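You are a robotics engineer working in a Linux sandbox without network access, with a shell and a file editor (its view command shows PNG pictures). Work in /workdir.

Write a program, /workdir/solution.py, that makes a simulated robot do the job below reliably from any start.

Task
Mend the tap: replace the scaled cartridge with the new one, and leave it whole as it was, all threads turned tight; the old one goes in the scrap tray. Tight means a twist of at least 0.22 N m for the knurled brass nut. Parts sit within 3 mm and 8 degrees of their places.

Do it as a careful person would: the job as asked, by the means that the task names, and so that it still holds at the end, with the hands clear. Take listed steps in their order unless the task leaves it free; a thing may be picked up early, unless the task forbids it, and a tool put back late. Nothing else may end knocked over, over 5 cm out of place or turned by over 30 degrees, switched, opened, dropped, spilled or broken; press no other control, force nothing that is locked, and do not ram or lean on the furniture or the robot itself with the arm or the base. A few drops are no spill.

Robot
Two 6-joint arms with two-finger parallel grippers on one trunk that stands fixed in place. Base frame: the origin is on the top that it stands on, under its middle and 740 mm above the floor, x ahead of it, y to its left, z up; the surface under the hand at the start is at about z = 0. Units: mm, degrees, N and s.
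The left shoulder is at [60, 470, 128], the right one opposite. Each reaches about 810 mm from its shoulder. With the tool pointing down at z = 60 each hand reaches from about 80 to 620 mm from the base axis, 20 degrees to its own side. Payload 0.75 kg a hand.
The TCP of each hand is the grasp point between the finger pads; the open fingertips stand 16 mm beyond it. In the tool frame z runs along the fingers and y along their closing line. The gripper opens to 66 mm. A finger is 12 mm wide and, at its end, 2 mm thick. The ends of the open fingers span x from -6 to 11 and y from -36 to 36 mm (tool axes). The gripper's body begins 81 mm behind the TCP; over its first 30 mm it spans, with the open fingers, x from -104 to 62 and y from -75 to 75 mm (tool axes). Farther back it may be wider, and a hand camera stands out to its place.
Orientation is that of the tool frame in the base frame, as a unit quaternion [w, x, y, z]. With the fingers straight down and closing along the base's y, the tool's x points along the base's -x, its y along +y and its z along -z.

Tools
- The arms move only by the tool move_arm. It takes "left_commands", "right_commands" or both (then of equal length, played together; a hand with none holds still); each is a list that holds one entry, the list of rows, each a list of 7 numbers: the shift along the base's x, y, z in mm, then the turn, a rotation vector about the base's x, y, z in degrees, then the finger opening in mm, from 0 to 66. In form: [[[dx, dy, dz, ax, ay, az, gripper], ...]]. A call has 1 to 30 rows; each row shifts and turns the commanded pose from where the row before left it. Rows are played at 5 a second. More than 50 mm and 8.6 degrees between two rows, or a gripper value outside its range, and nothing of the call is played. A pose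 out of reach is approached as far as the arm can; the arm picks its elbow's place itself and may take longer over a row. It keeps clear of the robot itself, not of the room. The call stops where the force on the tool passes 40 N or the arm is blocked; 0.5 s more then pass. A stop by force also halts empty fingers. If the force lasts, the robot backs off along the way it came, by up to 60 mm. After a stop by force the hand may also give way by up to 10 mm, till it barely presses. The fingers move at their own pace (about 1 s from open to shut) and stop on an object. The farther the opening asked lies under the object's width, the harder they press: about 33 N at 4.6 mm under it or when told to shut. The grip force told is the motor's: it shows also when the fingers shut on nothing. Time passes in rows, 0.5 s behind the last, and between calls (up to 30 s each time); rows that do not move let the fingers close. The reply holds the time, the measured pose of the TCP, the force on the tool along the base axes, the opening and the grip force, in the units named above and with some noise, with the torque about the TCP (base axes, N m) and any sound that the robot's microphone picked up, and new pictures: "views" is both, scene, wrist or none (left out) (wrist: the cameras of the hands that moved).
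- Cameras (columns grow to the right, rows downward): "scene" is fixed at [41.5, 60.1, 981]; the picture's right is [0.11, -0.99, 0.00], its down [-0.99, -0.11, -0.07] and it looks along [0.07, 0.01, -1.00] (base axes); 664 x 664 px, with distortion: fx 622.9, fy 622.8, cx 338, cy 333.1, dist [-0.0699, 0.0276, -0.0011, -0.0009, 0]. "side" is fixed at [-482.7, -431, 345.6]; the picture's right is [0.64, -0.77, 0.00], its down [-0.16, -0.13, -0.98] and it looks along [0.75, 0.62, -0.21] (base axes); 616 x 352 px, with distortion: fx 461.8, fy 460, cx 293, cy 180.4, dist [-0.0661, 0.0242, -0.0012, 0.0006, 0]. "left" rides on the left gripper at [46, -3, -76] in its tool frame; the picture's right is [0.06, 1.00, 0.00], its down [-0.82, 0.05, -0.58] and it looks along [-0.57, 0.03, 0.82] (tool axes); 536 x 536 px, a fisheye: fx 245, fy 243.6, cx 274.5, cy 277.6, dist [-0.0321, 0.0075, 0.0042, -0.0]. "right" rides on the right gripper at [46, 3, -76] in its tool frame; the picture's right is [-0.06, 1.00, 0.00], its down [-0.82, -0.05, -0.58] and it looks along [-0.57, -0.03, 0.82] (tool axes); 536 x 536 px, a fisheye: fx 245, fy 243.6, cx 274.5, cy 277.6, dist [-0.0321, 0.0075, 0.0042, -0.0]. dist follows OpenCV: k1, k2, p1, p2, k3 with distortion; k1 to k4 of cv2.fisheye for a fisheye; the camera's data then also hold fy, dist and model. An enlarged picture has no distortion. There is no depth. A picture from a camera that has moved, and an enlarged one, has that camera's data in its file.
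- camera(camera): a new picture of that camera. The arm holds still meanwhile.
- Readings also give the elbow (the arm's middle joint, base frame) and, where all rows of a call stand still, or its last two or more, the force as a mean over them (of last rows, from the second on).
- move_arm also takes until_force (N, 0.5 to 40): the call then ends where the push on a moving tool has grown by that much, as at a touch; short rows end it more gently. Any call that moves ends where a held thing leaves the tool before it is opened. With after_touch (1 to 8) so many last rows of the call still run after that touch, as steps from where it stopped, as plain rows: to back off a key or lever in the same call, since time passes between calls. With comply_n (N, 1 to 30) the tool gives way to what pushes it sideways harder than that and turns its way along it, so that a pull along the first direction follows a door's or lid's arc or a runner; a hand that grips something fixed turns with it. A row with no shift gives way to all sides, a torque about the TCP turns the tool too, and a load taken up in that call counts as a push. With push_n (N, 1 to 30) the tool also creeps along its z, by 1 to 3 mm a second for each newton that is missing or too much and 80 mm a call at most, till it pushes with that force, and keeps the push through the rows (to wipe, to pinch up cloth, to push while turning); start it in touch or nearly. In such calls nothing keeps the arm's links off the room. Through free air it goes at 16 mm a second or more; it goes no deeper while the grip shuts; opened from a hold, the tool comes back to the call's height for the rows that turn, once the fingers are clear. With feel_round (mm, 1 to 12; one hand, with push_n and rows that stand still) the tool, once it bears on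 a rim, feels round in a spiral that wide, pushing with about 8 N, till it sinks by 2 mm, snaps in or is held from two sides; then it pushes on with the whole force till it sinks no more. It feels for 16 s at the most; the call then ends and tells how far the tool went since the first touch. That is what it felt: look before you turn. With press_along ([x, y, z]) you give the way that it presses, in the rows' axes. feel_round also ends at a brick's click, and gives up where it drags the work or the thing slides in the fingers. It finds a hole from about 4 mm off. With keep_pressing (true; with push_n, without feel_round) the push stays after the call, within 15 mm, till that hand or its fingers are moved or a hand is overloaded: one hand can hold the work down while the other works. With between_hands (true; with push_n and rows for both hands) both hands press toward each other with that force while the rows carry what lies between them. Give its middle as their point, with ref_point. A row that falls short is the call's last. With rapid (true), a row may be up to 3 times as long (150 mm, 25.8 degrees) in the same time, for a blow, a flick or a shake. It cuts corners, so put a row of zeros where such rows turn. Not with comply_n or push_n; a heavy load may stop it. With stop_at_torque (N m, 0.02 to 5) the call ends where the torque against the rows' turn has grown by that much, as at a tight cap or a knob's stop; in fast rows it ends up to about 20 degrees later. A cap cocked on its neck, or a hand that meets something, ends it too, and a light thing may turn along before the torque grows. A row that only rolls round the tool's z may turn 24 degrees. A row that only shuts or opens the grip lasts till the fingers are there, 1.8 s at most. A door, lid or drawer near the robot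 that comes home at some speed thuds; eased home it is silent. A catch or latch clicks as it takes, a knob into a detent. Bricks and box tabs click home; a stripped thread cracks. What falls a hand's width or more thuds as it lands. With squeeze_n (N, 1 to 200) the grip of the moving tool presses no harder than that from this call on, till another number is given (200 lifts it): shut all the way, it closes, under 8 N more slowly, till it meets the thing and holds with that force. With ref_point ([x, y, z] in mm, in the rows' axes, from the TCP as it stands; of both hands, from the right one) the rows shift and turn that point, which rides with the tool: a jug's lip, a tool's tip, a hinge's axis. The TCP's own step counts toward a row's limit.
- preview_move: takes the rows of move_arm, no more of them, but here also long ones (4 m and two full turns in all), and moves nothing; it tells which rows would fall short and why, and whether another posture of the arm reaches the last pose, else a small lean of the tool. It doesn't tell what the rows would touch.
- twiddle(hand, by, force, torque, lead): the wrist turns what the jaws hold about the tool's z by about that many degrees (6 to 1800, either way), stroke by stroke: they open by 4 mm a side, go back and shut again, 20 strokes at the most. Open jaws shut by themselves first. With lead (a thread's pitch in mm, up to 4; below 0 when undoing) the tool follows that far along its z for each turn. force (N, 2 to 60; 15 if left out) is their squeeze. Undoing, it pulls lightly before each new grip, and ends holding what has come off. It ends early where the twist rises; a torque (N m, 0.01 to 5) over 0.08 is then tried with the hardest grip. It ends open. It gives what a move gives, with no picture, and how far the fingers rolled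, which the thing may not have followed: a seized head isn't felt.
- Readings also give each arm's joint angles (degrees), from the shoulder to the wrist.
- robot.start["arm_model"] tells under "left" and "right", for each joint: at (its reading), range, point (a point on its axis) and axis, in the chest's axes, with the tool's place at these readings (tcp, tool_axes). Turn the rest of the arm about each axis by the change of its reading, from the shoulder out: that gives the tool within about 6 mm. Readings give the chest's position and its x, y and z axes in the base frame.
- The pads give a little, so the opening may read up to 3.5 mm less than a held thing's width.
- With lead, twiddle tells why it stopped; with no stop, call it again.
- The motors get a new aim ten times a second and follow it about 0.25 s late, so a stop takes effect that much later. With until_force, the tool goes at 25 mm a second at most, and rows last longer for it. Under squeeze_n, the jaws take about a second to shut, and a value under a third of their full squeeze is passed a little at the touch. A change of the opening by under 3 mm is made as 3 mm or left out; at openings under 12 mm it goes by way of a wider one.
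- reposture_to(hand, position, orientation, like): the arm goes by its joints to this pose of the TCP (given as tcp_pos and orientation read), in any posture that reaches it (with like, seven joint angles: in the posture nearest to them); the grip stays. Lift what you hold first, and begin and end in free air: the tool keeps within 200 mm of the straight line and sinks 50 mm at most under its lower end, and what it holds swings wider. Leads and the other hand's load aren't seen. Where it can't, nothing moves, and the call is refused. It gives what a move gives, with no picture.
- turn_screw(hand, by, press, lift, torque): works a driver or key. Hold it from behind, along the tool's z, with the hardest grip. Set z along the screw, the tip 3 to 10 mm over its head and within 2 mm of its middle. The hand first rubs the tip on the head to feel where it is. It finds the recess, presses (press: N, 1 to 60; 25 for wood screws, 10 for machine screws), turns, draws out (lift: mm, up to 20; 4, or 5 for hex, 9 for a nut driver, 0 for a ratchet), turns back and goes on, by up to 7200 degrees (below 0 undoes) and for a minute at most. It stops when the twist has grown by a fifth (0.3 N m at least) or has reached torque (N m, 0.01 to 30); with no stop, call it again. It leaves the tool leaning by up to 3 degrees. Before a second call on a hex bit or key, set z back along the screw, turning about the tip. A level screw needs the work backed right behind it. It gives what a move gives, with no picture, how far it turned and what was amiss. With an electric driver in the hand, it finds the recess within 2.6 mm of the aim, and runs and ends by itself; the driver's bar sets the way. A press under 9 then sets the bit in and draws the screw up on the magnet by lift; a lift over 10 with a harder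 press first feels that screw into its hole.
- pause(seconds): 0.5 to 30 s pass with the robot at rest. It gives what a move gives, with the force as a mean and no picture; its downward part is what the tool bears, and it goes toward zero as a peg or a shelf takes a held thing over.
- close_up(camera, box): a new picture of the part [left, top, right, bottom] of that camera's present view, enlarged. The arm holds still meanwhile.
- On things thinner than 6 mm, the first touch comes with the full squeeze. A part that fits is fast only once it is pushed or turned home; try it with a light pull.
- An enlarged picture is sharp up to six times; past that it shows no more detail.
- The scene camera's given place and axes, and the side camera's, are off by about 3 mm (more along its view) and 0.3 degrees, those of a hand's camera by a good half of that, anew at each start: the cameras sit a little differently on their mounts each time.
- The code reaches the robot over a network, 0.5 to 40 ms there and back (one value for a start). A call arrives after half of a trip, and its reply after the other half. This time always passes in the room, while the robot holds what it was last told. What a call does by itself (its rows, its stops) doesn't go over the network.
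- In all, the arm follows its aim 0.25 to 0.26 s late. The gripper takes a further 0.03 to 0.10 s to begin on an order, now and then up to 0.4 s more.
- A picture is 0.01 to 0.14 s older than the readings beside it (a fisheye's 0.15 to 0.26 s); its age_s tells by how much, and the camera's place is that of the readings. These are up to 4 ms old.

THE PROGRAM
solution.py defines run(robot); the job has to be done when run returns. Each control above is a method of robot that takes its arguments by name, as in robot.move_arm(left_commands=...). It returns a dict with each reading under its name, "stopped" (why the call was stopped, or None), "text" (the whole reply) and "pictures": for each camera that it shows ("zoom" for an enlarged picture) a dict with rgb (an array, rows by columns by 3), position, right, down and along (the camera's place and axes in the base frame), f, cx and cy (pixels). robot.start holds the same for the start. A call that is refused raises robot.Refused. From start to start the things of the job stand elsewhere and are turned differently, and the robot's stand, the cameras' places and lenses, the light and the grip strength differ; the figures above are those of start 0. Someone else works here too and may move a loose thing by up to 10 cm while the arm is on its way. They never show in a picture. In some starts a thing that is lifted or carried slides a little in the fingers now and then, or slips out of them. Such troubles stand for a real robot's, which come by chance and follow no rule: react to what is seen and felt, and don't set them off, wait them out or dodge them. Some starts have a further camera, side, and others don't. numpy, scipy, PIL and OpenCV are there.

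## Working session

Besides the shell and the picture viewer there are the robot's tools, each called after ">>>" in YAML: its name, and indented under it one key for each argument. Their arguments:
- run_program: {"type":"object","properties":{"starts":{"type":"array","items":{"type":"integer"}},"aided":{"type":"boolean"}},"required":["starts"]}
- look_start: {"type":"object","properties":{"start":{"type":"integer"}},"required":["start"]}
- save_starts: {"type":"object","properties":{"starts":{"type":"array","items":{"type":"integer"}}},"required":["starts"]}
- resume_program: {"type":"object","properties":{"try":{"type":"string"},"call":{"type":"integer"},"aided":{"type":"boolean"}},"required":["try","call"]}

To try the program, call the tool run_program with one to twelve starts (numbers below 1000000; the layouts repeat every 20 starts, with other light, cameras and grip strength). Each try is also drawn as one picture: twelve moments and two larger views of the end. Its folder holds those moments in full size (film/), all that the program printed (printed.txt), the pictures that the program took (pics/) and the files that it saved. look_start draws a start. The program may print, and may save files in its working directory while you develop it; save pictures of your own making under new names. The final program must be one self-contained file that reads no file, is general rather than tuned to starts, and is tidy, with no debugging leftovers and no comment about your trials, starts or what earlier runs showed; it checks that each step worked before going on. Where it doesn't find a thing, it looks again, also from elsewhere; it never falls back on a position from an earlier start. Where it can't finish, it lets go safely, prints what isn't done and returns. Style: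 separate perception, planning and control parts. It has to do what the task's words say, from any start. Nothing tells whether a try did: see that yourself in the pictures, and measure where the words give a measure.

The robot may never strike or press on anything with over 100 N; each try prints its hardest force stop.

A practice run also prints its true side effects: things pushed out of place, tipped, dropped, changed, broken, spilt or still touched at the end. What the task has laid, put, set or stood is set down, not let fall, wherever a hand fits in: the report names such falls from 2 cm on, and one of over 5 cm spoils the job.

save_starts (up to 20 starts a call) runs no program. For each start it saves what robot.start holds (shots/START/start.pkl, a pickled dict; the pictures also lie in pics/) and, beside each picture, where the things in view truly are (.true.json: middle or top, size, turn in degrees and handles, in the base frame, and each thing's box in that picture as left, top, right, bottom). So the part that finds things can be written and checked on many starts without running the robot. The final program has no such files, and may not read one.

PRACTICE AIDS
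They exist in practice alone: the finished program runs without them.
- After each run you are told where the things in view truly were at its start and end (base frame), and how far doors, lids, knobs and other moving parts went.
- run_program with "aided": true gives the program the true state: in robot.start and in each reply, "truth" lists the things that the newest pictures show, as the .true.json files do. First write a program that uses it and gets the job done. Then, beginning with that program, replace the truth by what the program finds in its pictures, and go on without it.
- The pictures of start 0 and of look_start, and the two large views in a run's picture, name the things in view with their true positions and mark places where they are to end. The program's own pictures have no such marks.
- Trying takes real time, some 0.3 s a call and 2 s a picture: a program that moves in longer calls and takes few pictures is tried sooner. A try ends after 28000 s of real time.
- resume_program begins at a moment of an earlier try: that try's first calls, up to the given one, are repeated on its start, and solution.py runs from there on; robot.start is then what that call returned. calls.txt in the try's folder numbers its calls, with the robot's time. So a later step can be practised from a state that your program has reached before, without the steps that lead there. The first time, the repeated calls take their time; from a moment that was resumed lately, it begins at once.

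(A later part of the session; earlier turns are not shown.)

>>> run_program:
  starts: [192,193,194,195,196,197,198,199,200,201,202,203]

```text
start 192: the program ran to its end; ended at 637 s after 380 calls; force stops 0; side effects: none; picture: runs/065_start192/film.png
truly, at the start (base frame, mm): cartridge middle [285.0, 149.0, 43.0], turned -146.0 degrees; chrome dome cover middle [171.0, 100.0, 87.0], turned -180.0 degrees; chrome tap lever middle [171.0, 132.0, 135.0], turned 180.0 degrees; scrap tray top [112.0, -143.0, 4.0], turned -68.0 degrees; tap leaflet middle [468.0, 133.0, 133.0], turned -95.0 degrees
truly, at the end (base frame, mm): cartridge middle [171.0, 99.0, 91.0], turned -180.0 degrees; chrome dome cover middle [171.0, 100.0, 87.0], turned 179.0 degrees; chrome tap lever middle [170.0, 132.0, 135.0], turned -179.0 degrees; scaled cartridge middle [111.0, -144.0, 47.0], turned 170.0 degrees; scrap tray top [112.0, -143.0, 4.0], turned -68.0 degrees
  the ring does not stand where it was
The tap is mended.

start 193: the program ran to its end; ended at 593 s after 375 calls; force stops 0; side effects: none; picture: runs/065_start193/film.png
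truly, at the start (base frame, mm): cartridge middle [174.0, 118.0, 43.0], turned 171.0 degrees; chrome dome cover middle [271.0, 100.0, 87.0], turned -180.0 degrees; chrome tap lever middle [271.0, 132.0, 135.0], turned 180.0 degrees; scrap tray top [288.0, -104.0, 4.0], turned 24.0 degrees; scrap tray middle [288.0, -104.0, 15.0], turned 24.0 degrees; tap leaflet middle [507.0, 155.0, 133.0], turned -90.0 degrees
truly, at the end (base frame, mm): cartridge middle [271.0, 99.0, 91.0], turned -178.0 degrees; chrome dome cover middle [271.0, 100.0, 87.0], turned -179.0 degrees; chrome tap lever middle [271.0, 132.0, 135.0], turned 180.0 degrees; scaled cartridge middle [285.0, -107.0, 47.0], turned 151.0 degrees; scrap tray top [288.0, -104.0, 4.0], turned 24.0 degrees
The tap is mended.

start 194: the program ran to its end; ended at 593 s after 364 calls; force stops 0; side effects: none; picture: runs/065_start194/film.png
truly, at the start (base frame, mm): cartridge middle [385.0, -82.0, 43.0], turned -154.0 degrees; chrome dome cover middle [271.0, 0.0, 87.0], turned -180.0 degrees; chrome tap lever middle [271.0, 32.0, 135.0], turned -180.0 degrees; scrap tray top [249.0, -162.0, 4.0], turned 5.0 degrees; tap leaflet middle [528.0, 210.0, 133.0], turned -88.0 degrees; scrap tray middle [249.0, -162.0, 15.0], turned 5.0 degrees
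truly, at the end (base frame, mm): cartridge middle [271.0, -1.0, 91.0], turned 179.0 degrees; chrome dome cover middle [271.0, 0.0, 87.0], turned 179.0 degrees; chrome tap lever middle [271.0, 32.0, 135.0], turned -180.0 degrees; scaled cartridge middle [248.0, -164.0, 47.0], turned 149.0 degrees; scrap tray top [249.0, -162.0, 4.0], turned 5.0 degrees; tap leaflet middle [528.0, 210.0, 133.0], turned -88.0 degrees; scrap tray middle [249.0, -162.0, 15.0], turned 5.0 degrees
The tap is mended.

start 195: the program ran to its end; ended at 590 s after 365 calls; force stops 0; side effects: none; picture: runs/065_start195/film.png
truly, at the start (base frame, mm): cartridge middle [106.0, -45.0, 43.0], turned 159.0 degrees; chrome dome cover middle [221.0, 50.0, 87.0], turned -180.0 degrees; chrome tap lever middle [221.0, 82.0, 135.0], turned -180.0 degrees; scrap tray top [276.0, -107.0, 4.0], turned -93.0 degrees; tap leaflet middle [463.0, 79.0, 133.0], turned -89.0 degrees; scrap tray middle [276.0, -107.0, 15.0], turned -93.0 degrees
truly, at the end (base frame, mm): cartridge middle [221.0, 49.0, 91.0], turned -179.0 degrees; chrome dome cover middle [221.0, 50.0, 87.0], turned 178.0 degrees; chrome tap lever middle [222.0, 82.0, 135.0], turned 179.0 degrees; scaled cartridge middle [278.0, -109.0, 47.0], turned 150.0 degrees; scrap tray top [276.0, -107.0, 4.0], turned -93.0 degrees
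The tap is mended.

start 196: the program ran to its end; ended at 660 s after 410 calls; force stops 0; side effects: none; picture: runs/065_start196/film.png
truly, at the start (base frame, mm): cartridge middle [332.0, -26.0, 43.0], turned -69.0 degrees; chrome dome cover middle [271.0, 50.0, 87.0], turned -180.0 degrees; chrome tap lever middle [271.0, 82.0, 135.0], turned 180.0 degrees; scrap tray top [190.0, -223.0, 4.0], turned -89.0 degrees; scrap tray middle [190.0, -223.0, 15.0], turned -89.0 degrees; tap leaflet middle [655.0, 32.0, 133.0], turned -86.0 degrees
truly, at the end (base frame, mm): cartridge middle [271.0, 48.0, 91.0], turned 180.0 degrees; chrome dome cover middle [271.0, 50.0, 87.0], turned 180.0 degrees; chrome tap lever middle [271.0, 82.0, 135.0], turned 179.0 degrees; scaled cartridge middle [190.0, -223.0, 47.0], turned 150.0 degrees; scrap tray top [190.0, -223.0, 4.0], turned -89.0 degrees; scrap tray middle [190.0, -223.0, 15.0], turned -89.0 degrees
The tap is mended.

start 197: the program ran to its end; ended at 595 s after 372 calls; force stops 0; side effects: none; picture: runs/065_start197/film.png
truly, at the start (base frame, mm): cartridge middle [45.0, 216.0, 43.0], turned 125.0 degrees; chrome dome cover middle [121.0, 100.0, 87.0], turned -180.0 degrees; chrome tap lever middle [121.0, 132.0, 135.0], turned 180.0 degrees; scrap tray top [46.0, -159.0, 4.0], turned -62.0 degrees; tap leaflet middle [501.0, 192.0, 133.0], turned -85.0 degrees
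truly, at the end (base frame, mm): cartridge middle [121.0, 99.0, 91.0], turned -179.0 degrees; chrome dome cover middle [121.0, 100.0, 87.0], turned -180.0 degrees; chrome tap lever middle [121.0, 132.0, 135.0], turned -179.0 degrees; scaled cartridge middle [45.0, -161.0, 47.0], turned 179.0 degrees; scrap tray top [47.0, -159.0, 4.0], turned -62.0 degrees; tap leaflet middle [501.0, 192.0, 133.0], turned -85.0 degrees
The tap is mended.

start 198: the program ran to its end; ended at 593 s after 361 calls; force stops 0; side effects: none; picture: runs/065_start198/film.png
truly, at the start (base frame, mm): cartridge middle [284.0, 207.0, 43.0], turned 99.0 degrees; chrome dome cover middle [221.0, 50.0, 87.0], turned -180.0 degrees; chrome tap lever middle [221.0, 82.0, 135.0], turned 180.0 degrees; scrap tray top [186.0, -234.0, 4.0], turned -67.0 degrees; tap leaflet middle [575.0, 178.0, 133.0], turned -78.0 degrees; scrap tray middle [186.0, -234.0, 15.0], turned -67.0 degrees
truly, at the end (base frame, mm): cartridge middle [221.0, 49.0, 91.0], turned -180.0 degrees; chrome dome cover middle [221.0, 50.0, 87.0], turned 179.0 degrees; chrome tap lever middle [221.0, 82.0, 135.0], turned -180.0 degrees; scaled cartridge middle [188.0, -233.0, 47.0], turned 150.0 degrees; scrap tray top [186.0, -234.0, 4.0], turned -67.0 degrees; scrap tray middle [186.0, -234.0, 15.0], turned -67.0 degrees
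The tap is mended.

start 199: the program ran to its end; ended at 580 s after 361 calls; force stops 0; side effects: none; picture: runs/065_start199/film.png
truly, at the start (base frame, mm): cartridge middle [330.0, 35.0, 43.0], turned 45.0 degrees; chrome dome cover middle [221.0, 100.0, 87.0], turned -180.0 degrees; chrome tap lever middle [221.0, 132.0, 135.0], turned 180.0 degrees; scrap tray top [274.0, -94.0, 4.0], turned 179.0 degrees; tap leaflet middle [528.0, 119.0, 133.0], turned -108.0 degrees
truly, at the end (base frame, mm): cartridge middle [221.0, 99.0, 91.0], turned 180.0 degrees; chrome dome cover middle [221.0, 100.0, 87.0], turned -179.0 degrees; chrome tap lever middle [220.0, 132.0, 135.0], turned -178.0 degrees; scaled cartridge middle [274.0, -91.0, 47.0], turned 149.0 degrees; scrap tray top [274.0, -94.0, 4.0], turned 179.0 degrees
The tap is mended.

start 200: the program ran to its end; ended at 586 s after 347 calls; force stops 0; side effects: none; picture: runs/065_start200/film.png
truly, at the start (base frame, mm): cartridge middle [201.0, -24.0, 43.0], turned 81.0 degrees; chrome dome cover middle [121.0, 50.0, 87.0], turned -180.0 degrees; chrome tap lever middle [121.0, 82.0, 135.0], turned -180.0 degrees; scrap tray top [183.0, -117.0, 4.0], turned -2.0 degrees; tap leaflet middle [416.0, 16.0, 133.0], turned -100.0 degrees; scrap tray middle [183.0, -117.0, 15.0], turned -2.0 degrees
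truly, at the end (base frame, mm): cartridge middle [121.0, 49.0, 91.0], turned 180.0 degrees; chrome dome cover middle [121.0, 50.0, 87.0], turned 180.0 degrees; chrome tap lever middle [121.0, 82.0, 135.0], turned 179.0 degrees; scaled cartridge middle [183.0, -122.0, 47.0], turned 159.0 degrees; scrap tray top [183.0, -117.0, 4.0], turned -2.0 degrees
The tap is mended.

start 201: the program ran to its end; ended at 593 s after 360 calls; force stops 0; side effects: none; picture: runs/065_start201/film.png
truly, at the start (base frame, mm): cartridge middle [251.0, -23.0, 43.0], turned 18.0 degrees; chrome dome cover middle [121.0, 0.0, 87.0], turned -180.0 degrees; chrome tap lever middle [121.0, 32.0, 135.0], turned 180.0 degrees; scrap tray top [68.0, -247.0, 4.0], turned -55.0 degrees; tap leaflet middle [428.0, 90.0, 133.0], turned -96.0 degrees; scrap tray middle [68.0, -247.0, 15.0], turned -55.0 degrees
truly, at the end (base frame, mm): cartridge middle [121.0, -1.0, 91.0], turned 180.0 degrees; chrome dome cover middle [121.0, 0.0, 87.0], turned -172.0 degrees; chrome tap lever middle [120.0, 32.0, 135.0], turned -178.0 degrees; scaled cartridge middle [69.0, -247.0, 47.0], turned -179.0 degrees; scrap tray top [68.0, -247.0, 4.0], turned -55.0 degrees; scrap tray middle [68.0, -247.0, 15.0], turned -55.0 degrees
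The tap is mended.

start 202: the program ran to its end; ended at 654 s after 410 calls; force stops 0; side effects: none; picture: runs/065_start202/film.png
truly, at the start (base frame, mm): cartridge middle [120.0, -122.0, 43.0], turned -86.0 degrees; chrome dome cover middle [271.0, 50.0, 87.0], turned -180.0 degrees; chrome tap lever middle [271.0, 82.0, 135.0], turned 180.0 degrees; scrap tray top [248.0, -272.0, 4.0], turned -91.0 degrees; scrap tray middle [248.0, -272.0, 15.0], turned -91.0 degrees; tap leaflet middle [577.0, 22.0, 133.0], turned -102.0 degrees
truly, at the end (base frame, mm): cartridge middle [271.0, 49.0, 91.0], turned 180.0 degrees; chrome dome cover middle [271.0, 50.0, 87.0], turned 175.0 degrees; chrome tap lever middle [272.0, 82.0, 135.0], turned 179.0 degrees; scaled cartridge middle [247.0, -272.0, 47.0], turned 131.0 degrees; scrap tray top [248.0, -272.0, 4.0], turned -91.0 degrees; scrap tray middle [248.0, -272.0, 15.0], turned -91.0 degrees
The tap is mended.

start 203: the program ran to its end; ended at 617 s after 385 calls; force stops 0; side effects: none; picture: runs/065_start203/film.png
truly, at the start (base frame, mm): cartridge middle [189.0, -22.0, 43.0], turned 65.0 degrees; chrome dome cover middle [221.0, 100.0, 87.0], turned -180.0 degrees; chrome tap lever middle [221.0, 132.0, 135.0], turned 180.0 degrees; scrap tray top [258.0, -172.0, 4.0], turned -111.0 degrees; scrap tray middle [258.0, -172.0, 15.0], turned -111.0 degrees; tap leaflet middle [522.0, 313.0, 133.0], turned -108.0 degrees
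truly, at the end (base frame, mm): cartridge middle [221.0, 99.0, 91.0], turned 180.0 degrees; chrome dome cover middle [221.0, 100.0, 87.0], turned 178.0 degrees; chrome tap lever middle [221.0, 132.0, 135.0], turned -180.0 degrees; scaled cartridge middle [259.0, -174.0, 47.0], turned 139.0 degrees; scrap tray top [258.0, -172.0, 4.0], turned -111.0 degrees; tap leaflet middle [522.0, 313.0, 133.0], turned -108.0 degrees; scrap tray middle [258.0, -172.0, 15.0], turned -111.0 degrees
The tap is mended.
```

>>> run_program:
  starts: [204,205,206,207,208,209,210,211,212,213,214,215]

```text
start 204: the program ran to its end; ended at 1030 s after 483 calls; force stops 3, the hardest at 51 N; side effects: none; picture: runs/066_start204/film.png
truly, at the start (base frame, mm): cartridge middle [280.0, -47.0, 43.0], turned -145.0 degrees; chrome dome cover middle [221.0, 50.0, 87.0], turned -180.0 degrees; chrome tap lever middle [221.0, 82.0, 135.0], turned -180.0 degrees; scrap tray top [211.0, -273.0, 4.0], turned -92.0 degrees; tap leaflet middle [439.0, 258.0, 133.0], turned -83.0 degrees; scrap tray middle [211.0, -273.0, 15.0], turned -92.0 degrees
truly, at the end (base frame, mm): cartridge middle [283.0, 115.0, 17.0], turned 1.0 degrees; red clamp ring middle [221.0, 50.0, 52.0], turned -97.0 degrees; knurled brass nut middle [38.0, 218.0, 16.0], turned -110.0 degrees; chrome dome cover middle [239.0, 263.0, 29.0], turned -159.0 degrees; chrome tap lever middle [109.0, 174.0, 18.0], turned 162.0 degrees; scaled cartridge middle [207.0, -288.0, 47.0], turned 147.0 degrees; scrap tray top [206.0, -286.0, 4.0], turned -88.0 degrees; tap leaflet middle [439.0, 258.0, 133.0], turned -83.0 degrees; scrap tray middle [206.0, -286.0, 15.0], turned -88.0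 degrees
  the left arm stopped: stopped in row 6 (left hand): the held thing left the tool; the commanded pose is now the measured one
  the ring does not stand where it was
  the ring does not sit as it should
  the ring does not show on the tap
  the ring is not between the fingers as it should be
  the ring is not between the fingers as it should be
  the ring is not between the fingers as it should be
  the right arm stopped: stopped in row 2 (right hand): the force on the tool passed its limit at 51 N (the readings are from after the stop); the commanded pose is now the measured one
  the right arm stopped: stopped in row 1 (right hand): the force on the tool passed its limit at 43 N (the readings are from after the stop); the commanded pose is now the measured one
  the right arm stopped: stopped in row 7 (right hand): the force on the tool passed its limit at 40 N (the readings are from after the stop); the commanded pose is now the measured one
Stopped: it went wrong again and again. Not done: fit the ring; fit the nut; fit the dome cover; fit the lever; move the hands clear.

start 205: the program ran to its end; ended at 667 s after 385 calls; force stops 0; side effects: none; picture: runs/066_start205/film.png
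truly, at the start (base frame, mm): cartridge middle [119.0, -29.0, 43.0], turned -45.0 degrees; chrome dome cover middle [271.0, 100.0, 87.0], turned -180.0 degrees; chrome tap lever middle [271.0, 132.0, 135.0], turned 180.0 degrees; scrap tray top [377.0, -146.0, 4.0], turned -125.0 degrees; tap leaflet middle [488.0, 309.0, 133.0], turned -99.0 degrees; scrap tray middle [377.0, -146.0, 15.0], turned -125.0 degrees
truly, at the end (base frame, mm): cartridge middle [271.0, 98.0, 91.0], turned 179.0 degrees; chrome dome cover middle [271.0, 100.0, 87.0], turned 180.0 degrees; chrome tap lever middle [270.0, 132.0, 135.0], turned -179.0 degrees; scaled cartridge middle [376.0, -148.0, 47.0], turned 139.0 degrees; scrap tray top [377.0, -146.0, 4.0], turned -125.0 degrees; tap leaflet middle [488.0, 309.0, 133.0], turned -99.0 degrees
  the lever does not stand where it was
The tap is mended.

start 206: the program ran to its end; ended at 621 s after 381 calls; force stops 0; side effects: none; picture: runs/066_start206/film.png
truly, at the start (base frame, mm): cartridge middle [158.0, -1.0, 43.0], turned -128.0 degrees; chrome dome cover middle [121.0, 100.0, 87.0], turned -180.0 degrees; chrome tap lever middle [121.0, 132.0, 135.0], turned 180.0 degrees; scrap tray top [123.0, -162.0, 4.0], turned -89.0 degrees; tap leaflet middle [460.0, 332.0, 133.0], turned -69.0 degrees
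truly, at the end (base frame, mm): cartridge middle [121.0, 99.0, 91.0], turned 179.0 degrees; chrome dome cover middle [121.0, 100.0, 87.0], turned -178.0 degrees; chrome tap lever middle [120.0, 132.0, 135.0], turned -178.0 degrees; scaled cartridge middle [122.0, -166.0, 47.0], turned 171.0 degrees; scrap tray top [123.0, -162.0, 4.0], turned -89.0 degrees; tap leaflet middle [460.0, 332.0, 133.0], turned -69.0 degrees
The tap is mended.

start 207: the program ran to its end; ended at 578 s after 352 calls; force stops 0; side effects: none; picture: runs/066_start207/film.png
truly, at the start (base frame, mm): cartridge middle [194.0, -145.0, 43.0], turned 36.0 degrees; chrome dome cover middle [221.0, 0.0, 87.0], turned -180.0 degrees; chrome tap lever middle [221.0, 32.0, 135.0], turned 180.0 degrees; scrap tray top [224.0, -308.0, 4.0], turned -108.0 degrees; tap leaflet middle [441.0, 103.0, 133.0], turned -108.0 degrees; scrap tray middle [224.0, -308.0, 15.0], turned -108.0 degrees
truly, at the end (base frame, mm): cartridge middle [221.0, -1.0, 91.0], turned 179.0 degrees; chrome dome cover middle [221.0, 0.0, 87.0], turned 176.0 degrees; chrome tap lever middle [222.0, 32.0, 135.0], turned 179.0 degrees; scaled cartridge middle [222.0, -312.0, 47.0], turned 140.0 degrees; scrap tray top [224.0, -308.0, 4.0], turned -108.0 degrees; scrap tray middle [224.0, -308.0, 15.0], turned -108.0 degrees
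The tap is mended.

start 208: the program ran to its end; ended at 588 s after 360 calls; force stops 0; side effects: none; picture: runs/066_start208/film.png
truly, at the start (base frame, mm): cartridge middle [149.0, 88.0, 43.0], turned -117.0 degrees; chrome dome cover middle [271.0, 100.0, 87.0], turned -180.0 degrees; chrome tap lever middle [271.0, 132.0, 135.0], turned 180.0 degrees; scrap tray top [267.0, -133.0, 4.0], turned -81.0 degrees; tap leaflet middle [495.0, 309.0, 133.0], turned -90.0 degrees
truly, at the end (base frame, mm): cartridge middle [271.0, 99.0, 91.0], turned 180.0 degrees; chrome dome cover middle [271.0, 100.0, 87.0], turned 180.0 degrees; chrome tap lever middle [270.0, 132.0, 135.0], turned -179.0 degrees; scaled cartridge middle [265.0, -133.0, 47.0], turned 151.0 degrees; scrap tray top [267.0, -133.0, 4.0], turned -81.0 degrees; tap leaflet middle [495.0, 309.0, 133.0], turned -90.0 degrees
The tap is mended.

start 209: the program ran to its end; ended at 625 s after 381 calls; force stops 0; side effects: none; picture: runs/066_start209/film.png
truly, at the start (base frame, mm): cartridge middle [207.0, 20.0, 43.0], turned 7.0 degrees; chrome dome cover middle [271.0, 100.0, 87.0], turned -180.0 degrees; chrome tap lever middle [271.0, 132.0, 135.0], turned -180.0 degrees; scrap tray top [349.0, -110.0, 4.0], turned 83.0 degrees; scrap tray middle [349.0, -110.0, 15.0], turned 83.0 degrees; tap leaflet middle [609.0, 193.0, 133.0], turned -96.0 degrees
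truly, at the end (base frame, mm): cartridge middle [271.0, 99.0, 91.0], turned 178.0 degrees; chrome dome cover middle [271.0, 100.0, 87.0], turned 180.0 degrees; chrome tap lever middle [270.0, 132.0, 135.0], turned -178.0 degrees; scaled cartridge middle [344.0, -111.0, 47.0], turned 141.0 degrees; scrap tray top [349.0, -110.0, 4.0], turned 83.0 degrees
The tap is mended.

start 210: the program ran to its end; ended at 576 s after 352 calls; force stops 0; side effects: none; picture: runs/066_start210/film.png
truly, at the start (base frame, mm): cartridge middle [302.0, 137.0, 43.0], turned 23.0 degrees; chrome dome cover middle [171.0, 100.0, 87.0], turned -180.0 degrees; chrome tap lever middle [171.0, 132.0, 135.0], turned 180.0 degrees; scrap tray top [116.0, -171.0, 4.0], turned 125.0 degrees; tap leaflet middle [464.0, 115.0, 133.0], turned -90.0 degrees
truly, at the end (base frame, mm): cartridge middle [171.0, 99.0, 91.0], turned 179.0 degrees; chrome dome cover middle [171.0, 100.0, 87.0], turned -178.0 degrees; chrome tap lever middle [170.0, 132.0, 135.0], turned -178.0 degrees; scaled cartridge middle [117.0, -170.0, 47.0], turned 171.0 degrees; scrap tray top [116.0, -171.0, 4.0], turned 125.0 degrees
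The tap is mended.

start 211: the program ran to its end; ended at 835 s after 362 calls; force stops 0; side effects: none; picture: runs/066_start211/film.png
truly, at the start (base frame, mm): cartridge middle [5.0, -92.0, 43.0], turned 13.0 degrees; chrome dome cover middle [171.0, 50.0, 87.0], turned -180.0 degrees; chrome tap lever middle [171.0, 82.0, 135.0], turned 180.0 degrees; scrap tray top [276.0, -134.0, 4.0], turned -55.0 degrees; tap leaflet middle [446.0, 267.0, 133.0], turned -82.0 degrees; scrap tray middle [276.0, -134.0, 15.0], turned -55.0 degrees
truly, at the end (base frame, mm): cartridge middle [182.0, -91.0, 19.0], turned -41.0 degrees; red clamp ring middle [165.0, 239.0, 4.0], turned -138.0 degrees; knurled brass nut middle [284.0, 124.0, 16.0], turned -66.0 degrees; chrome dome cover middle [263.0, 224.0, 29.0], turned -160.0 degrees; chrome tap lever middle [73.0, 194.0, 18.0], turned 161.0 degrees; scaled cartridge middle [275.0, -136.0, 47.0], turned 150.0 degrees; scrap tray top [277.0, -134.0, 4.0], turned -55.0 degrees; tap leaflet middle [446.0, 267.0, 133.0], turned -82.0 degrees
  the new cartridge stood awkwardly and has been moved
  the left arm stopped: stopped in row 5 (left hand): the held thing left the tool; the commanded pose is now the measured one
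  the left arm stopped: stopped in row 12 (left hand): the held thing left the tool; the commanded pose is now the measured one
  no hand can get at the new cartridge
  no hand can get at the new cartridge
  no hand can get at the new cartridge
  no hand can get at the new cartridge
  no hand can get at the new cartridge
  no hand can get at the new cartridge
  no hand can get at the new cartridge
Stopped: it went wrong again and again. Not done: fit the new cartridge; fit the ring; fit the nut; fit the dome cover; fit the lever; move the hands clear.

start 212: the program ran to its end; ended at 590 s after 365 calls; force stops 0; side effects: none; picture: runs/066_start212/film.png
truly, at the start (base frame, mm): cartridge middle [285.0, 149.0, 43.0], turned -146.0 degrees; chrome dome cover middle [171.0, 100.0, 87.0], turned -180.0 degrees; chrome tap lever middle [171.0, 132.0, 135.0], turned 180.0 degrees; scrap tray top [112.0, -143.0, 4.0], turned -68.0 degrees; tap leaflet middle [468.0, 133.0, 133.0], turned -95.0 degrees
truly, at the end (base frame, mm): cartridge middle [171.0, 99.0, 91.0], turned -180.0 degrees; chrome dome cover middle [171.0, 100.0, 87.0], turned -180.0 degrees; chrome tap lever middle [171.0, 132.0, 135.0], turned 179.0 degrees; scaled cartridge middle [111.0, -143.0, 47.0], turned 170.0 degrees; scrap tray top [112.0, -143.0, 4.0], turned -68.0 degrees
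The tap is mended.

start 213: the program ran to its end; ended at 613 s after 377 calls; force stops 0; side effects: none; picture: runs/066_start213/film.png
truly, at the start (base frame, mm): cartridge middle [174.0, 118.0, 43.0], turned 171.0 degrees; chrome dome cover middle [271.0, 100.0, 87.0], turned -180.0 degrees; chrome tap lever middle [271.0, 132.0, 135.0], turned 180.0 degrees; scrap tray top [288.0, -104.0, 4.0], turned 24.0 degrees; tap leaflet middle [507.0, 155.0, 133.0], turned -90.0 degrees
truly, at the end (base frame, mm): cartridge middle [271.0, 99.0, 91.0], turned 180.0 degrees; chrome dome cover middle [271.0, 100.0, 87.0], turned -180.0 degrees; chrome tap lever middle [270.0, 132.0, 135.0], turned -178.0 degrees; scaled cartridge middle [286.0, -107.0, 47.0], turned 150.0 degrees; scrap tray top [288.0, -104.0, 4.0], turned 24.0 degrees
The tap is mended.

start 214: the program ran to its end; ended at 609 s after 372 calls; force stops 0; side effects: none; picture: runs/066_start214/film.png
truly, at the start (base frame, mm): cartridge middle [385.0, -82.0, 43.0], turned -154.0 degrees; chrome dome cover middle [271.0, 0.0, 87.0], turned -180.0 degrees; chrome tap lever middle [271.0, 32.0, 135.0], turned 180.0 degrees; scrap tray top [249.0, -162.0, 4.0], turned 5.0 degrees; scrap tray middle [249.0, -162.0, 15.0], turned 5.0 degrees; tap leaflet middle [528.0, 210.0, 133.0], turned -88.0 degrees
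truly, at the end (base frame, mm): cartridge middle [271.0, -2.0, 91.0], turned 180.0 degrees; chrome dome cover middle [271.0, 0.0, 87.0], turned 174.0 degrees; chrome tap lever middle [271.0, 32.0, 135.0], turned 180.0 degrees; scaled cartridge middle [249.0, -165.0, 47.0], turned 149.0 degrees; scrap tray top [249.0, -162.0, 4.0], turned 5.0 degrees; tap leaflet middle [528.0, 210.0, 133.0], turned -88.0 degrees; scrap tray middle [249.0, -162.0, 15.0], turned 5.0 degrees
The tap is mended.

start 215: the program ran to its end; ended at 616 s after 372 calls; force stops 0; side effects: none; picture: runs/066_start215/film.png
truly, at the start (base frame, mm): cartridge middle [106.0, -45.0, 43.0], turned 159.0 degrees; chrome dome cover middle [221.0, 50.0, 87.0], turned -180.0 degrees; chrome tap lever middle [221.0, 82.0, 135.0], turned -180.0 degrees; scrap tray top [276.0, -107.0, 4.0], turned -93.0 degrees; scrap tray middle [276.0, -107.0, 15.0], turned -93.0 degrees; tap leaflet middle [463.0, 79.0, 133.0], turned -89.0 degrees
truly, at the end (base frame, mm): cartridge middle [221.0, 49.0, 91.0], turned 178.0 degrees; chrome dome cover middle [221.0, 50.0, 87.0], turned 176.0 degrees; chrome tap lever middle [221.0, 82.0, 135.0], turned 180.0 degrees; scaled cartridge middle [273.0, -109.0, 47.0], turned 150.0 degrees; scrap tray top [276.0, -107.0, 4.0], turned -93.0 degrees
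The tap is mended.
```

```bash
cd /workdir; n=$(grep -n "fit the new cartridge" runs/066_start204/log.txt | head -1 | cut -d: -f1); sed -n "$n,\$p" runs/066_start204/log.txt | cut -c1-175 | head -75
```

```text
fit the new cartridge
   #69 t286 search new cartridge (None,25) s0.84 [278. -49.   0.] y-0.0 t0.0
   #70 t286 match new cartridge s0.54 [278.1 -48.    1.6] y5.4 t0.7 d[0.1 1.  1.6 0.5 0.4 5.4]
   #71 t286 match new cartridge s0.69 [278.6 -48.6   2. ] y33.9 t0.4 d[ 0.8  0.1  2.  -0.3 -0.3  3.9]
   #72 t286 match new cartridge s0.71 [278.6 -48.5   2.2] y-54.7 t0.4 d[  0.3   0.7   2.2   0.2  -0.3 -24.7]
    c182 settle x2 [280.6 -50.1 122.4] y125 o32.0 M-0.04 miss [-2.   1.5 -0.2 -0.2 -0.1 -0.1]
    c186 settle x3 [278.2 -48.9  82.5] y126 o32.0 M-0.01 miss [ 0.4  0.3  0.7  0.5 -0.3 -0.5]
    c187 set_fingers[0.0] x1 [278.2 -49.1  82.4] y126 o7.9 M-0.05 under [277.8 -50.3   1.4]
   #73 t297 search scrap tray (radial,130) s0.60 [ 209.3 -253.     0. ] y88.0 t0.0
   #74 t300 match new cartridge s0.74 [116.3 -57.9  30.2] y-40.7 t1.2 d[ 0.2  0.6  2.4  0.5  0.7 -0.3]
    c194 touch_down x2 [122.3 -59.8  80.4] y140 o7.9 M0.04 under [123.2 -59.8   1.8]
    c196 set_fingers[27.9] x1 [121.9 -61.6  80.8] y140 o28.1 M-0.01 under [122.8 -62.4   2.2]
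   #75 t310 search new cartridge (None,25) s0.80 [121.8 -62.6   0. ] y-0.0 t0.0
   #76 t310 match new cartridge s0.78 [121.3 -61.8   1. ] y-41.3 t0.3 d[-0.9  0.2  1.   0.3 -0.  -0.7]
   #77 t310 match new cartridge s0.58 [120.9 -61.8   0.1] y-11.2 t0.3 d[-1.1  0.6  0.1  0.1  0.3 -0.6]
   #78 t310 match new cartridge s0.79 [121.3 -61.8   1. ] y-41.9 t0.3 d[-0.9 -0.3  1.   0.3  0.  28.7]
   #79 t327 search new cartridge (None,25) s0.81 [118.5 -59.    1. ] y-0.0 t0.0
   #80 t327 match new cartridge s0.75 [118.4 -60.1   0. ] y-42.2 t0.1 d[ 0.6 -0.9 -1.   0.  -0.1 -0.4]
   #81 t327 match new cartridge s0.65 [118.5 -60.4  -0.3] y-29.9 t0.4 d[  0.3  -1.3  -1.3  -0.2  -0.4 -18.1]
   #82 t327 match new cartridge s0.74 [118.3 -60.1  -0. ] y-43.1 t0.1 d[ 0.9 -0.5 -1.   0.1 -0.  28.8]
   lug 48
   #83 t330 search new cartridge (None,25) s0.83 [118.4 -60.1   0. ] y-0.0 t0.0
   #84 t330 match new cartridge s0.77 [118.5 -60.    0.8] y47.9 t0.2 d[ 0.1 -0.   0.8 -0.1  0.1  0.2]
   #85 t330 match new cartridge s0.78 [118.5 -60.    1. ] y48.7 t0.2 d[  0.1  -0.1   0.9  -0.1   0.2 -29.1]
   #86 t330 match new cartridge s0.78 [118.4 -60.    0.8] y47.4 t0.2 d[ 0.1  0.1  0.7 -0.1  0.1 29.7]
    c208 settle x2 [117.  -60.8 121.3] y-42 o32.0 M0.08 miss [ 1.4  0.9 -0.5  0.1 -0.2 -0.1]
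    c210 settle x1 [118.9 -59.4  82. ] y-43 o32.0 M-0.03 miss [-0.5 -0.5 -0.2  0.5 -0.1  0.2]
    c211 set_fingers[0.0] x1 [118.7 -58.9  79.4] y-43 o7.9 M-0.02 under [118.8 -59.5  -1.6]
   #87 t341 match new cartridge s0.78 [223.5  45.9 102. ] y-0.7 t0.7 d[-0.6 -0.1  2.8  0.   0.3  0.2]
   #88 t341 match tap s0.84 [219.9  47.3   1.1] y-1.3 t0.1 d[-0.2  0.2  1.1  0.  -0.1 -0. ]
   cal [ 1.8  0.1  0.3 -1.5 -2.4 -1.2] [ 0.4 -0.4 -4. ] [-0.3  0.2  0.2] [220.3  46.8   0. ] y-1.3 t0.0 res [ 0.3 -0.1 -0.7] 1.7
    c216 settle x2 [221.4  47.9 173.1] y-91 o7.9 M0.00 miss [-0.9 -0.9 -0.8  0.2 -0.2 -0.3]
    c222 settle x6 [220.7  47.  160.8] y-91 o7.9 M-0.05 miss [-0.2 -0.   0.4 -0.3 -0.1 -0.4]
    c224 touch_down x2 [221.8  43.9 157.7] y-91 o7.9 M0.08 under [221.8  43.1  79.5]
    c225 stir x1 [217.9  47.1 133.8] y-92 o7.9 M0.01 under [217.3  46.9  55.5]
    c227 touch_down x2 [218.   46.8 125.9] y-92 o7.9 M0.02 under [217.8  46.   47.7]
    c229 set_fingers[27.9] x1 [217.7  47.1 125.5] y-92 o28.1 M-0.01 under [217.3  46.3  47.3]
   #89 t369 match new cartridge s0.73 [219.7  47.2  47.3] y-1.7 t0.1 d[-0.6  0.3 -0.7 -0.   0.  -0.4]
fit the ring
   #90 t373 search ring (None,25) s0.98 [302.8 161.1  -1.2] y-0.0 t0.0
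   #91 t373 match ring s0.78 [301.8 160.9  -1.5] y-90.0 t0.1 d[ 0.2 -0.9 -0.3 -0.  -0.1 -0. ]
    c235 settle x1 [301.9 161.4  41.2] y-160 o57.8 M-0.03 miss [-0.  -0.5 -0.7  0.1  0.1 -0.2]
    c239 settle x3 [301.5 160.7  18.4] y-160 o57.8 M-0.06 miss [ 0.3  0.2  0.1 -0.5 -0.2 -0.2]
    c240 set_fingers[0.0] x1 [301.1 160.3  18.9] y-160 o33.0 M0.05 under [300.9 160.5  -1.1]
   #92 t387 match ring s0.71 [222.   46.2 150.7] y-1.1 t3.2 d[ 0.2 -1.1 -0.5 -3.1 -1.5  0. ]
   #93 t387 match tap s0.88 [219.9  47.2   0.5] y-1.3 t0.1 d[-0.3  0.3  0.5  0.1  0.1 -0. ]
   cal [ 1.8  0.1  0.2 -1.5 -2.4 -1.2] [ 0.4 -0.4 -4. ] [-0.3  0.3  0.3] [220.3  46.7   0. ] y-1.3 t0.0 res [ 0.1 -0.1 -0.3] 1.8
    c245 settle x2 [219.4  45.8 167.9] y-71 o33.0 M0.03 miss [ 1.2  0.9  0.6  0.1 -0.  -0.1]
    c246 t391.2 !! stopped in row 6 (left hand): the held thing left the tool; the commanded pose is now the measured one / None {}
  the left arm stopped: stopped in row 6 (left hand): the held thing left the tool; the commanded pose is now the measured one
    c247 set_fingers[0.0] x1 [219.2  45.3 146.3] y-71 o9.2 M-0.04 under [218.8  45.1 125.7]
   #94 t394 search scrap tray (radial,130) s0.60 [ 209.3 -253.     0. ] y88.0 t0.0
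   #95 t399 match ring s0.20 [301.1 155.3  37.7] y-89.6 t2.3 d[ 1.1 -0.5  6.5  2.4  0.5  0.1]
   #96 t399 match ring s0.20 [301.1 155.3  37.7] y-89.6 t2.3 d[ 1.1 -0.5  6.5  2.4  0.5  0.1]
   #97 t399 match ring s0.10 [296.4 154.   31.4] y-90.8 t19.7 d[ 0.2  0.4 -0.8 -0.1 -0.2  0. ]
   #98 t399 match ring s0.07 [307.9 158.6  30.7] y-90.0 t11.9 d[-0.6  1.6 -1.2  1.3  0.5 -0. ]
   #99 t399 match ring s0.21 [299.1 154.5  35.4] y-89.5 t1.6 d[-0.7  4.1  4.4  5.5  1.6  0. ]
   #100 t399 match ring s0.21 [288.3 151.1  34.4] y-91.0 t21.0 d[ 0.9 -2.   1.4 -1.3 -0.6  0. ]
   #101 t399 match ring s0.30 [298.1 153.9  35.8] y-89.8 t9.8 d[ 1.4 -0.8  4.5 -0.5 -0.7  0.1]
   #102 t399 match ring s0.05 [309.3 159.1  29.5] y-89.7 t3.1 d[-0.6  1.6 -1.4  1.4  0.6 -0. ]
   #103 t399 match ring s0.10 [301.5 155.3  35.2] y-91.1 t21.7 d[ 1.8 -2.2  2.2 -1.9 -1.   0.1]
   #104 t399 match ring s0.06 [309.9 159.4  33.2] y-89.7 t7.5 d[ 0.9 -2.5  2.3 -2.8 -1.   0. ]
   #105 t399 match ring s0.06 [305.1 157.9  22. ] y-89.7 t1.4 d[-1.9  4.2 -1.8  3.1  1.2 -0. ]
   #106 t399 match ring s0.14 [295.4 152.9  25.9] y-90.9 t20.6 d[ 1.3 -0.9  0.2 -0.8 -0.7  0.1]
   #107 t399 match ring s0.07 [305.4 157.7  25. ] y-89.8 t9.4 d[ 0.1 -0.6  0.6 -1.  -0.3 -0. ]
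   #108 t399 match ring s0.16 [293.6 152.3  25.2] y-89.7 t5.8 d[ 1.4 -1.   0.8 -1.  -0.7  0.1]
   #109 t399 match ring s0.12 [291.5 151.4  24.7] y-90.6 t17.8 d[ 0.3  2.  -0.2  1.8  0.3  0. ]
   #110 t399 match ring s0.08 [303.5 157.2  22.6] y-90.1 t13.1 d[-1.6  3.6 -2.7  2.4  1.  -0. ]
   #111 t399 match ring s0.05 [306.9 158.3  24.6] y-89.7 t4.9 d[ 0.2 -0.8  0.4 -0.3 -0.  -0. ]
   #112 t399 match ring s0.05 [306.6 158.3  22.4] y-90.4 t15.7 d[-1.8  4.5 -1.2  3.6  1.4 -0. ]
   #113 t399 match ring s0.00 [313.4 160.9  24.1] y-90.0 t12.0 d[-0.5  0.7 -0.4  1.4  0.6 -0. ]
   #114 t399 match ring s0.07 [302.3 157.   16.4] y-89.7 t3.2 d[-1.   1.4 -0.7  1.3  0.6 -0. ]
   #115 t399 match ring s0.14 [292.7 152.1  21.7] y-91.2 t22.6 d[ 2.3 -4.2  1.9 -2.8 -1.3  0.1]
   #116 t399 match ring s0.08 [302.5 156.8  19.1] y-89.8 t7.5 d[ 0.8 -3.2  2.3 -2.9 -0.9 -0. ]
   #117 t399 match ring s0.16 [290.8 151.2  20.6] y-89.8 t8.2 d[ 2.4 -3.8  2.9 -3.3 -1.6  0.1]
```

```bash
cd /workdir; n=$(grep -n "fit the new cartridge" runs/066_start211/log.txt | head -1 | cut -d: -f1); sed -n "$n,\$p" runs/066_start211/log.txt | cut -c1-175 | head -60
```

```text
fit the new cartridge
    c177 t295 !! swing_in right [  4.6 -93.7  35.8] y-105 lean20
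   #69 t295 match new cartridge s0.37 [  3.  -95.4   3.9] y-1.2 t0.5 d[-2.  -3.   3.9 -0.5  0.1 -1.2]
    c180 settle x2 [  5.2 -94.   79.5] y-105 o57.1 M0.04 miss [-0.5  0.3  1.2 -0.4 -0.4  0.1]
    c182 settle x1 [  5.6 -93.6  43.1] y-106 o57.1 M0.02 miss [-0.9 -0.1  0.6  0.3  0.1  0.6]
    c184 set_fingers[0.0] x1 [  4.7 -93.7  33.7] y-105 o31.9 M-0.10
    c191 t328 !! swing_in right [  81.  -119.7   35.7] y20 lean19 left1
    c195 touch_down x3 [  81.  -119.7   34.9] y20 o31.9 M0.00 under [  79.8 -120.    -0.9]
    c199 set_fingers[51.9] x1 [  80.4 -122.    35.5] y20 o51.8 M0.04 under [  79.1 -122.8   -0.2]
  the new cartridge stood awkwardly and has been moved
    c200 set_fingers[51.9] x1 [  80.4 -122.    35.6] y20 o51.8 M0.05
    c202 set_fingers[71.8] x1 [  79.8 -123.4   36. ] y20 o65.9 M0.02
   #70 t368 !! likeness new cartridge at [  83.3 -113.7   20. ] s0.30 mid[  83.6 -120.    35. ] t0
   #71 t390 search new cartridge (None,25) s0.82 [  85.  -120.3    0. ] y-0.0 t0.0
   #72 t390 match new cartridge s0.68 [  85.2 -119.6   -1.4] y-128.5 t0.1 d[-0.7 -0.2 -1.4  0.   0.1 -5.3]
   #73 t390 match new cartridge s0.51 [  84.4 -119.    -1.9] y-96.1 t1.4 d[-1.3 -0.6 -1.9 -1.2  0.7 -2.9]
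   #74 t390 match new cartridge s0.66 [  85.2 -119.6   -1.3] y-129.5 t0.2 d[-0.5 -0.5 -1.3 -0.   0.1 23.7]
   #75 t393 search new cartridge (None,25) s0.81 [  85.2 -121.    -1.4] y-0.0 t0.0
   #76 t393 match new cartridge s0.72 [  85.4 -119.8   -1.6] y-129.1 t0.3 d[-1.1 -0.5 -0.1 -0.1  0.2 -0.6]
   #77 t393 match new cartridge s0.50 [  85.5 -119.6   -2.3] y-93.7 t0.5 d[-1.4  0.1 -0.8  0.   0.5  4.8]
   #78 t393 match new cartridge s0.73 [  85.4 -119.9   -1.6] y-130.1 t0.3 d[-0.6 -1.  -0.1 -0.2  0.1 28.4]
    c217 settle x1 [  85.5 -121.2  117.6] y50 o31.9 M0.00 miss [-0.1  1.3  0.8  0.3 -0.1 -0.4]
    c219 settle x1 [  85.8 -120.3   78.8] y50 o31.9 M0.05 miss [-0.4  0.4  0.6  0.1 -0.3  0.1]
    c220 set_fingers[0.0] x1 [  86.7 -120.6   78. ] y50 o7.9 M0.02 under [  86.7 -120.8   -3. ]
   #79 t400 search scrap tray (radial,130) s0.55 [ 264.3 -113.7    0. ] y124.0 t0.0
   #80 t402 match new cartridge s0.72 [ 98.4 -60.7  26. ] y-130.7 t0.3 d[ 0.2  0.2  2.1 -0.   0.3 -0.6]
    c227 touch_down x2 [101.4 -59.9  78.5] y50 o7.9 M-0.02 under [101.1 -60.3  -0.4]
    c229 set_fingers[27.9] x1 [101.2 -61.9  78.9] y50 o27.9 M-0.06 under [100.9 -63.3  -0. ]
   #81 t412 search new cartridge (None,25) s0.80 [ 99.7 -61.7   0. ] y-0.0 t0.0
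   #82 t412 match new cartridge s0.75 [100.4 -60.5  -0.8] y-129.6 t0.2 d[-1.3 -0.2 -0.8 -0.2  0.1  0.9]
   #83 t412 match new cartridge s0.75 [100.4 -60.6  -0.8] y-128.9 t0.2 d[ -1.2   0.4  -0.8  -0.1   0.2 -28.4]
   #84 t412 match new cartridge s0.55 [100.7 -60.8  -1.2] y-158.5 t0.5 d[-1.2 -0.5 -1.2  0.4  0.3  1.9]
   #85 t427 search new cartridge (None,25) s0.81 [ 96.2 -57.8  -0.8] y-0.0 t0.0
   #86 t427 match new cartridge s0.80 [ 95.3 -58.9  -0.5] y-131.6 t0.3 d[ 1.4  0.1  0.3  0.3  0.  -2.8]
   #87 t427 match new cartridge s0.80 [ 95.3 -58.9  -0.7] y-130.9 t0.2 d[  1.3  -0.7   0.1   0.2  -0.  -32. ]
   #88 t427 match new cartridge s0.80 [ 95.4 -58.9  -0.4] y-132.3 t0.3 d[ 1.2  0.8  0.4  0.3  0.1 26.6]
   lug -42
   #89 t430 search new cartridge (None,25) s0.82 [ 95.4 -57.5  -0.4] y-0.0 t0.0
   #90 t430 match new cartridge s0.74 [ 95.  -58.8  -0.3] y-40.8 t0.1 d[ 0.6 -1.2  0.1  0.1 -0.1  1.5]
   #91 t430 match new cartridge s0.73 [ 95.  -58.8  -0.2] y-39.4 t0.1 d[ -0.1  -1.3   0.3  -0.   -0.1 -27.1]
   #92 t430 match new cartridge s0.74 [ 95.  -58.8  -0.2] y-42.3 t0.2 d[ 1.2 -0.7  0.2  0.1 -0.2 30. ]
    c239 settle x1 [ 93.5 -59.5 119. ] y-131 o32.0 M-0.02 miss [ 1.5  0.7  0.7 -0.3 -0.2  0.3]
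    c243 settle x3 [ 95.2 -59.1  80.8] y-131 o32.0 M0.10 miss [-0.2  0.3 -0.1 -0.5  0.   0.3]
    c244 set_fingers[0.0] x1 [ 95.6 -59.3  80.8] y-131 o7.9 M0.03 under [ 95.7 -58.5  -0.2]
    c246 t441.6 !! stopped in row 5 (left hand): the held thing left the tool; the commanded pose is now the measured one / None {}
  the left arm stopped: stopped in row 5 (left hand): the held thing left the tool; the commanded pose is now the measured one
    c247 set_fingers[0.0] x1 [126.1 -16.4 132.6] y-115 o0.0 M0.02 under [126.5 -17.5  51.6]
    c249 set_fingers[20.0] x1 [126.  -16.1 132.9] y-115 o20.0 M0.03 under [126.2 -17.1  51.9]
   #93 t467 !! likeness new cartridge at [110.1 -32.4  20. ] s0.29 mid[111.3 -37.4  34.7] t1
   #94 t487 search new cartridge (None,25) s0.80 [112.7 -38.    0. ] y-0.0 t0.0
   #95 t487 match new cartridge s0.59 [112.2 -36.9  -0.7] y-54.3 t0.8 d[-1.2  0.  -0.7 -0.4  0.7  8.4]
   #96 t487 match new cartridge s0.71 [112.6 -36.9  -0.6] y-28.4 t0.3 d[-0.7  0.8 -0.6  0.2  0.1  4.3]
   #97 t487 match new cartridge s0.55 [112.6 -36.8  -0.8] y-84.2 t0.4 d[-1.2 -0.2 -0.8 -0.1  0.4  8.5]
   #98 t504 search new cartridge (None,25) s0.81 [108.4 -35.5  -0.6] y-0.0 t0.0
   #99 t504 match new cartridge s0.77 [108.1 -35.9  -0.1] y-31.7 t0.1 d[-0.2 -0.5  0.4  0.1 -0.1 -3.4]
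   #100 t504 match new cartridge s0.70 [108.1 -35.9  -0.3] y-27.8 t0.2 d[ -0.3  -0.4   0.3  -0.   -0.2 -29.4]
   #101 t504 match new cartridge s0.77 [108.1 -35.9   0.1] y-32.3 t0.2 d[ 0.1 -0.5  0.6  0.1 -0.2 26. ]
   lug -32
   #102 t506 search new cartridge (None,25) s0.80 [108.1 -35.9  -0.1] y-0.0 t0.0
   #103 t506 match new cartridge s0.78 [107.6 -36.2  -0.3] y-31.4 t0.1 d[-0.2 -0.5 -0.2 -0.1 -0.   0.3]
```

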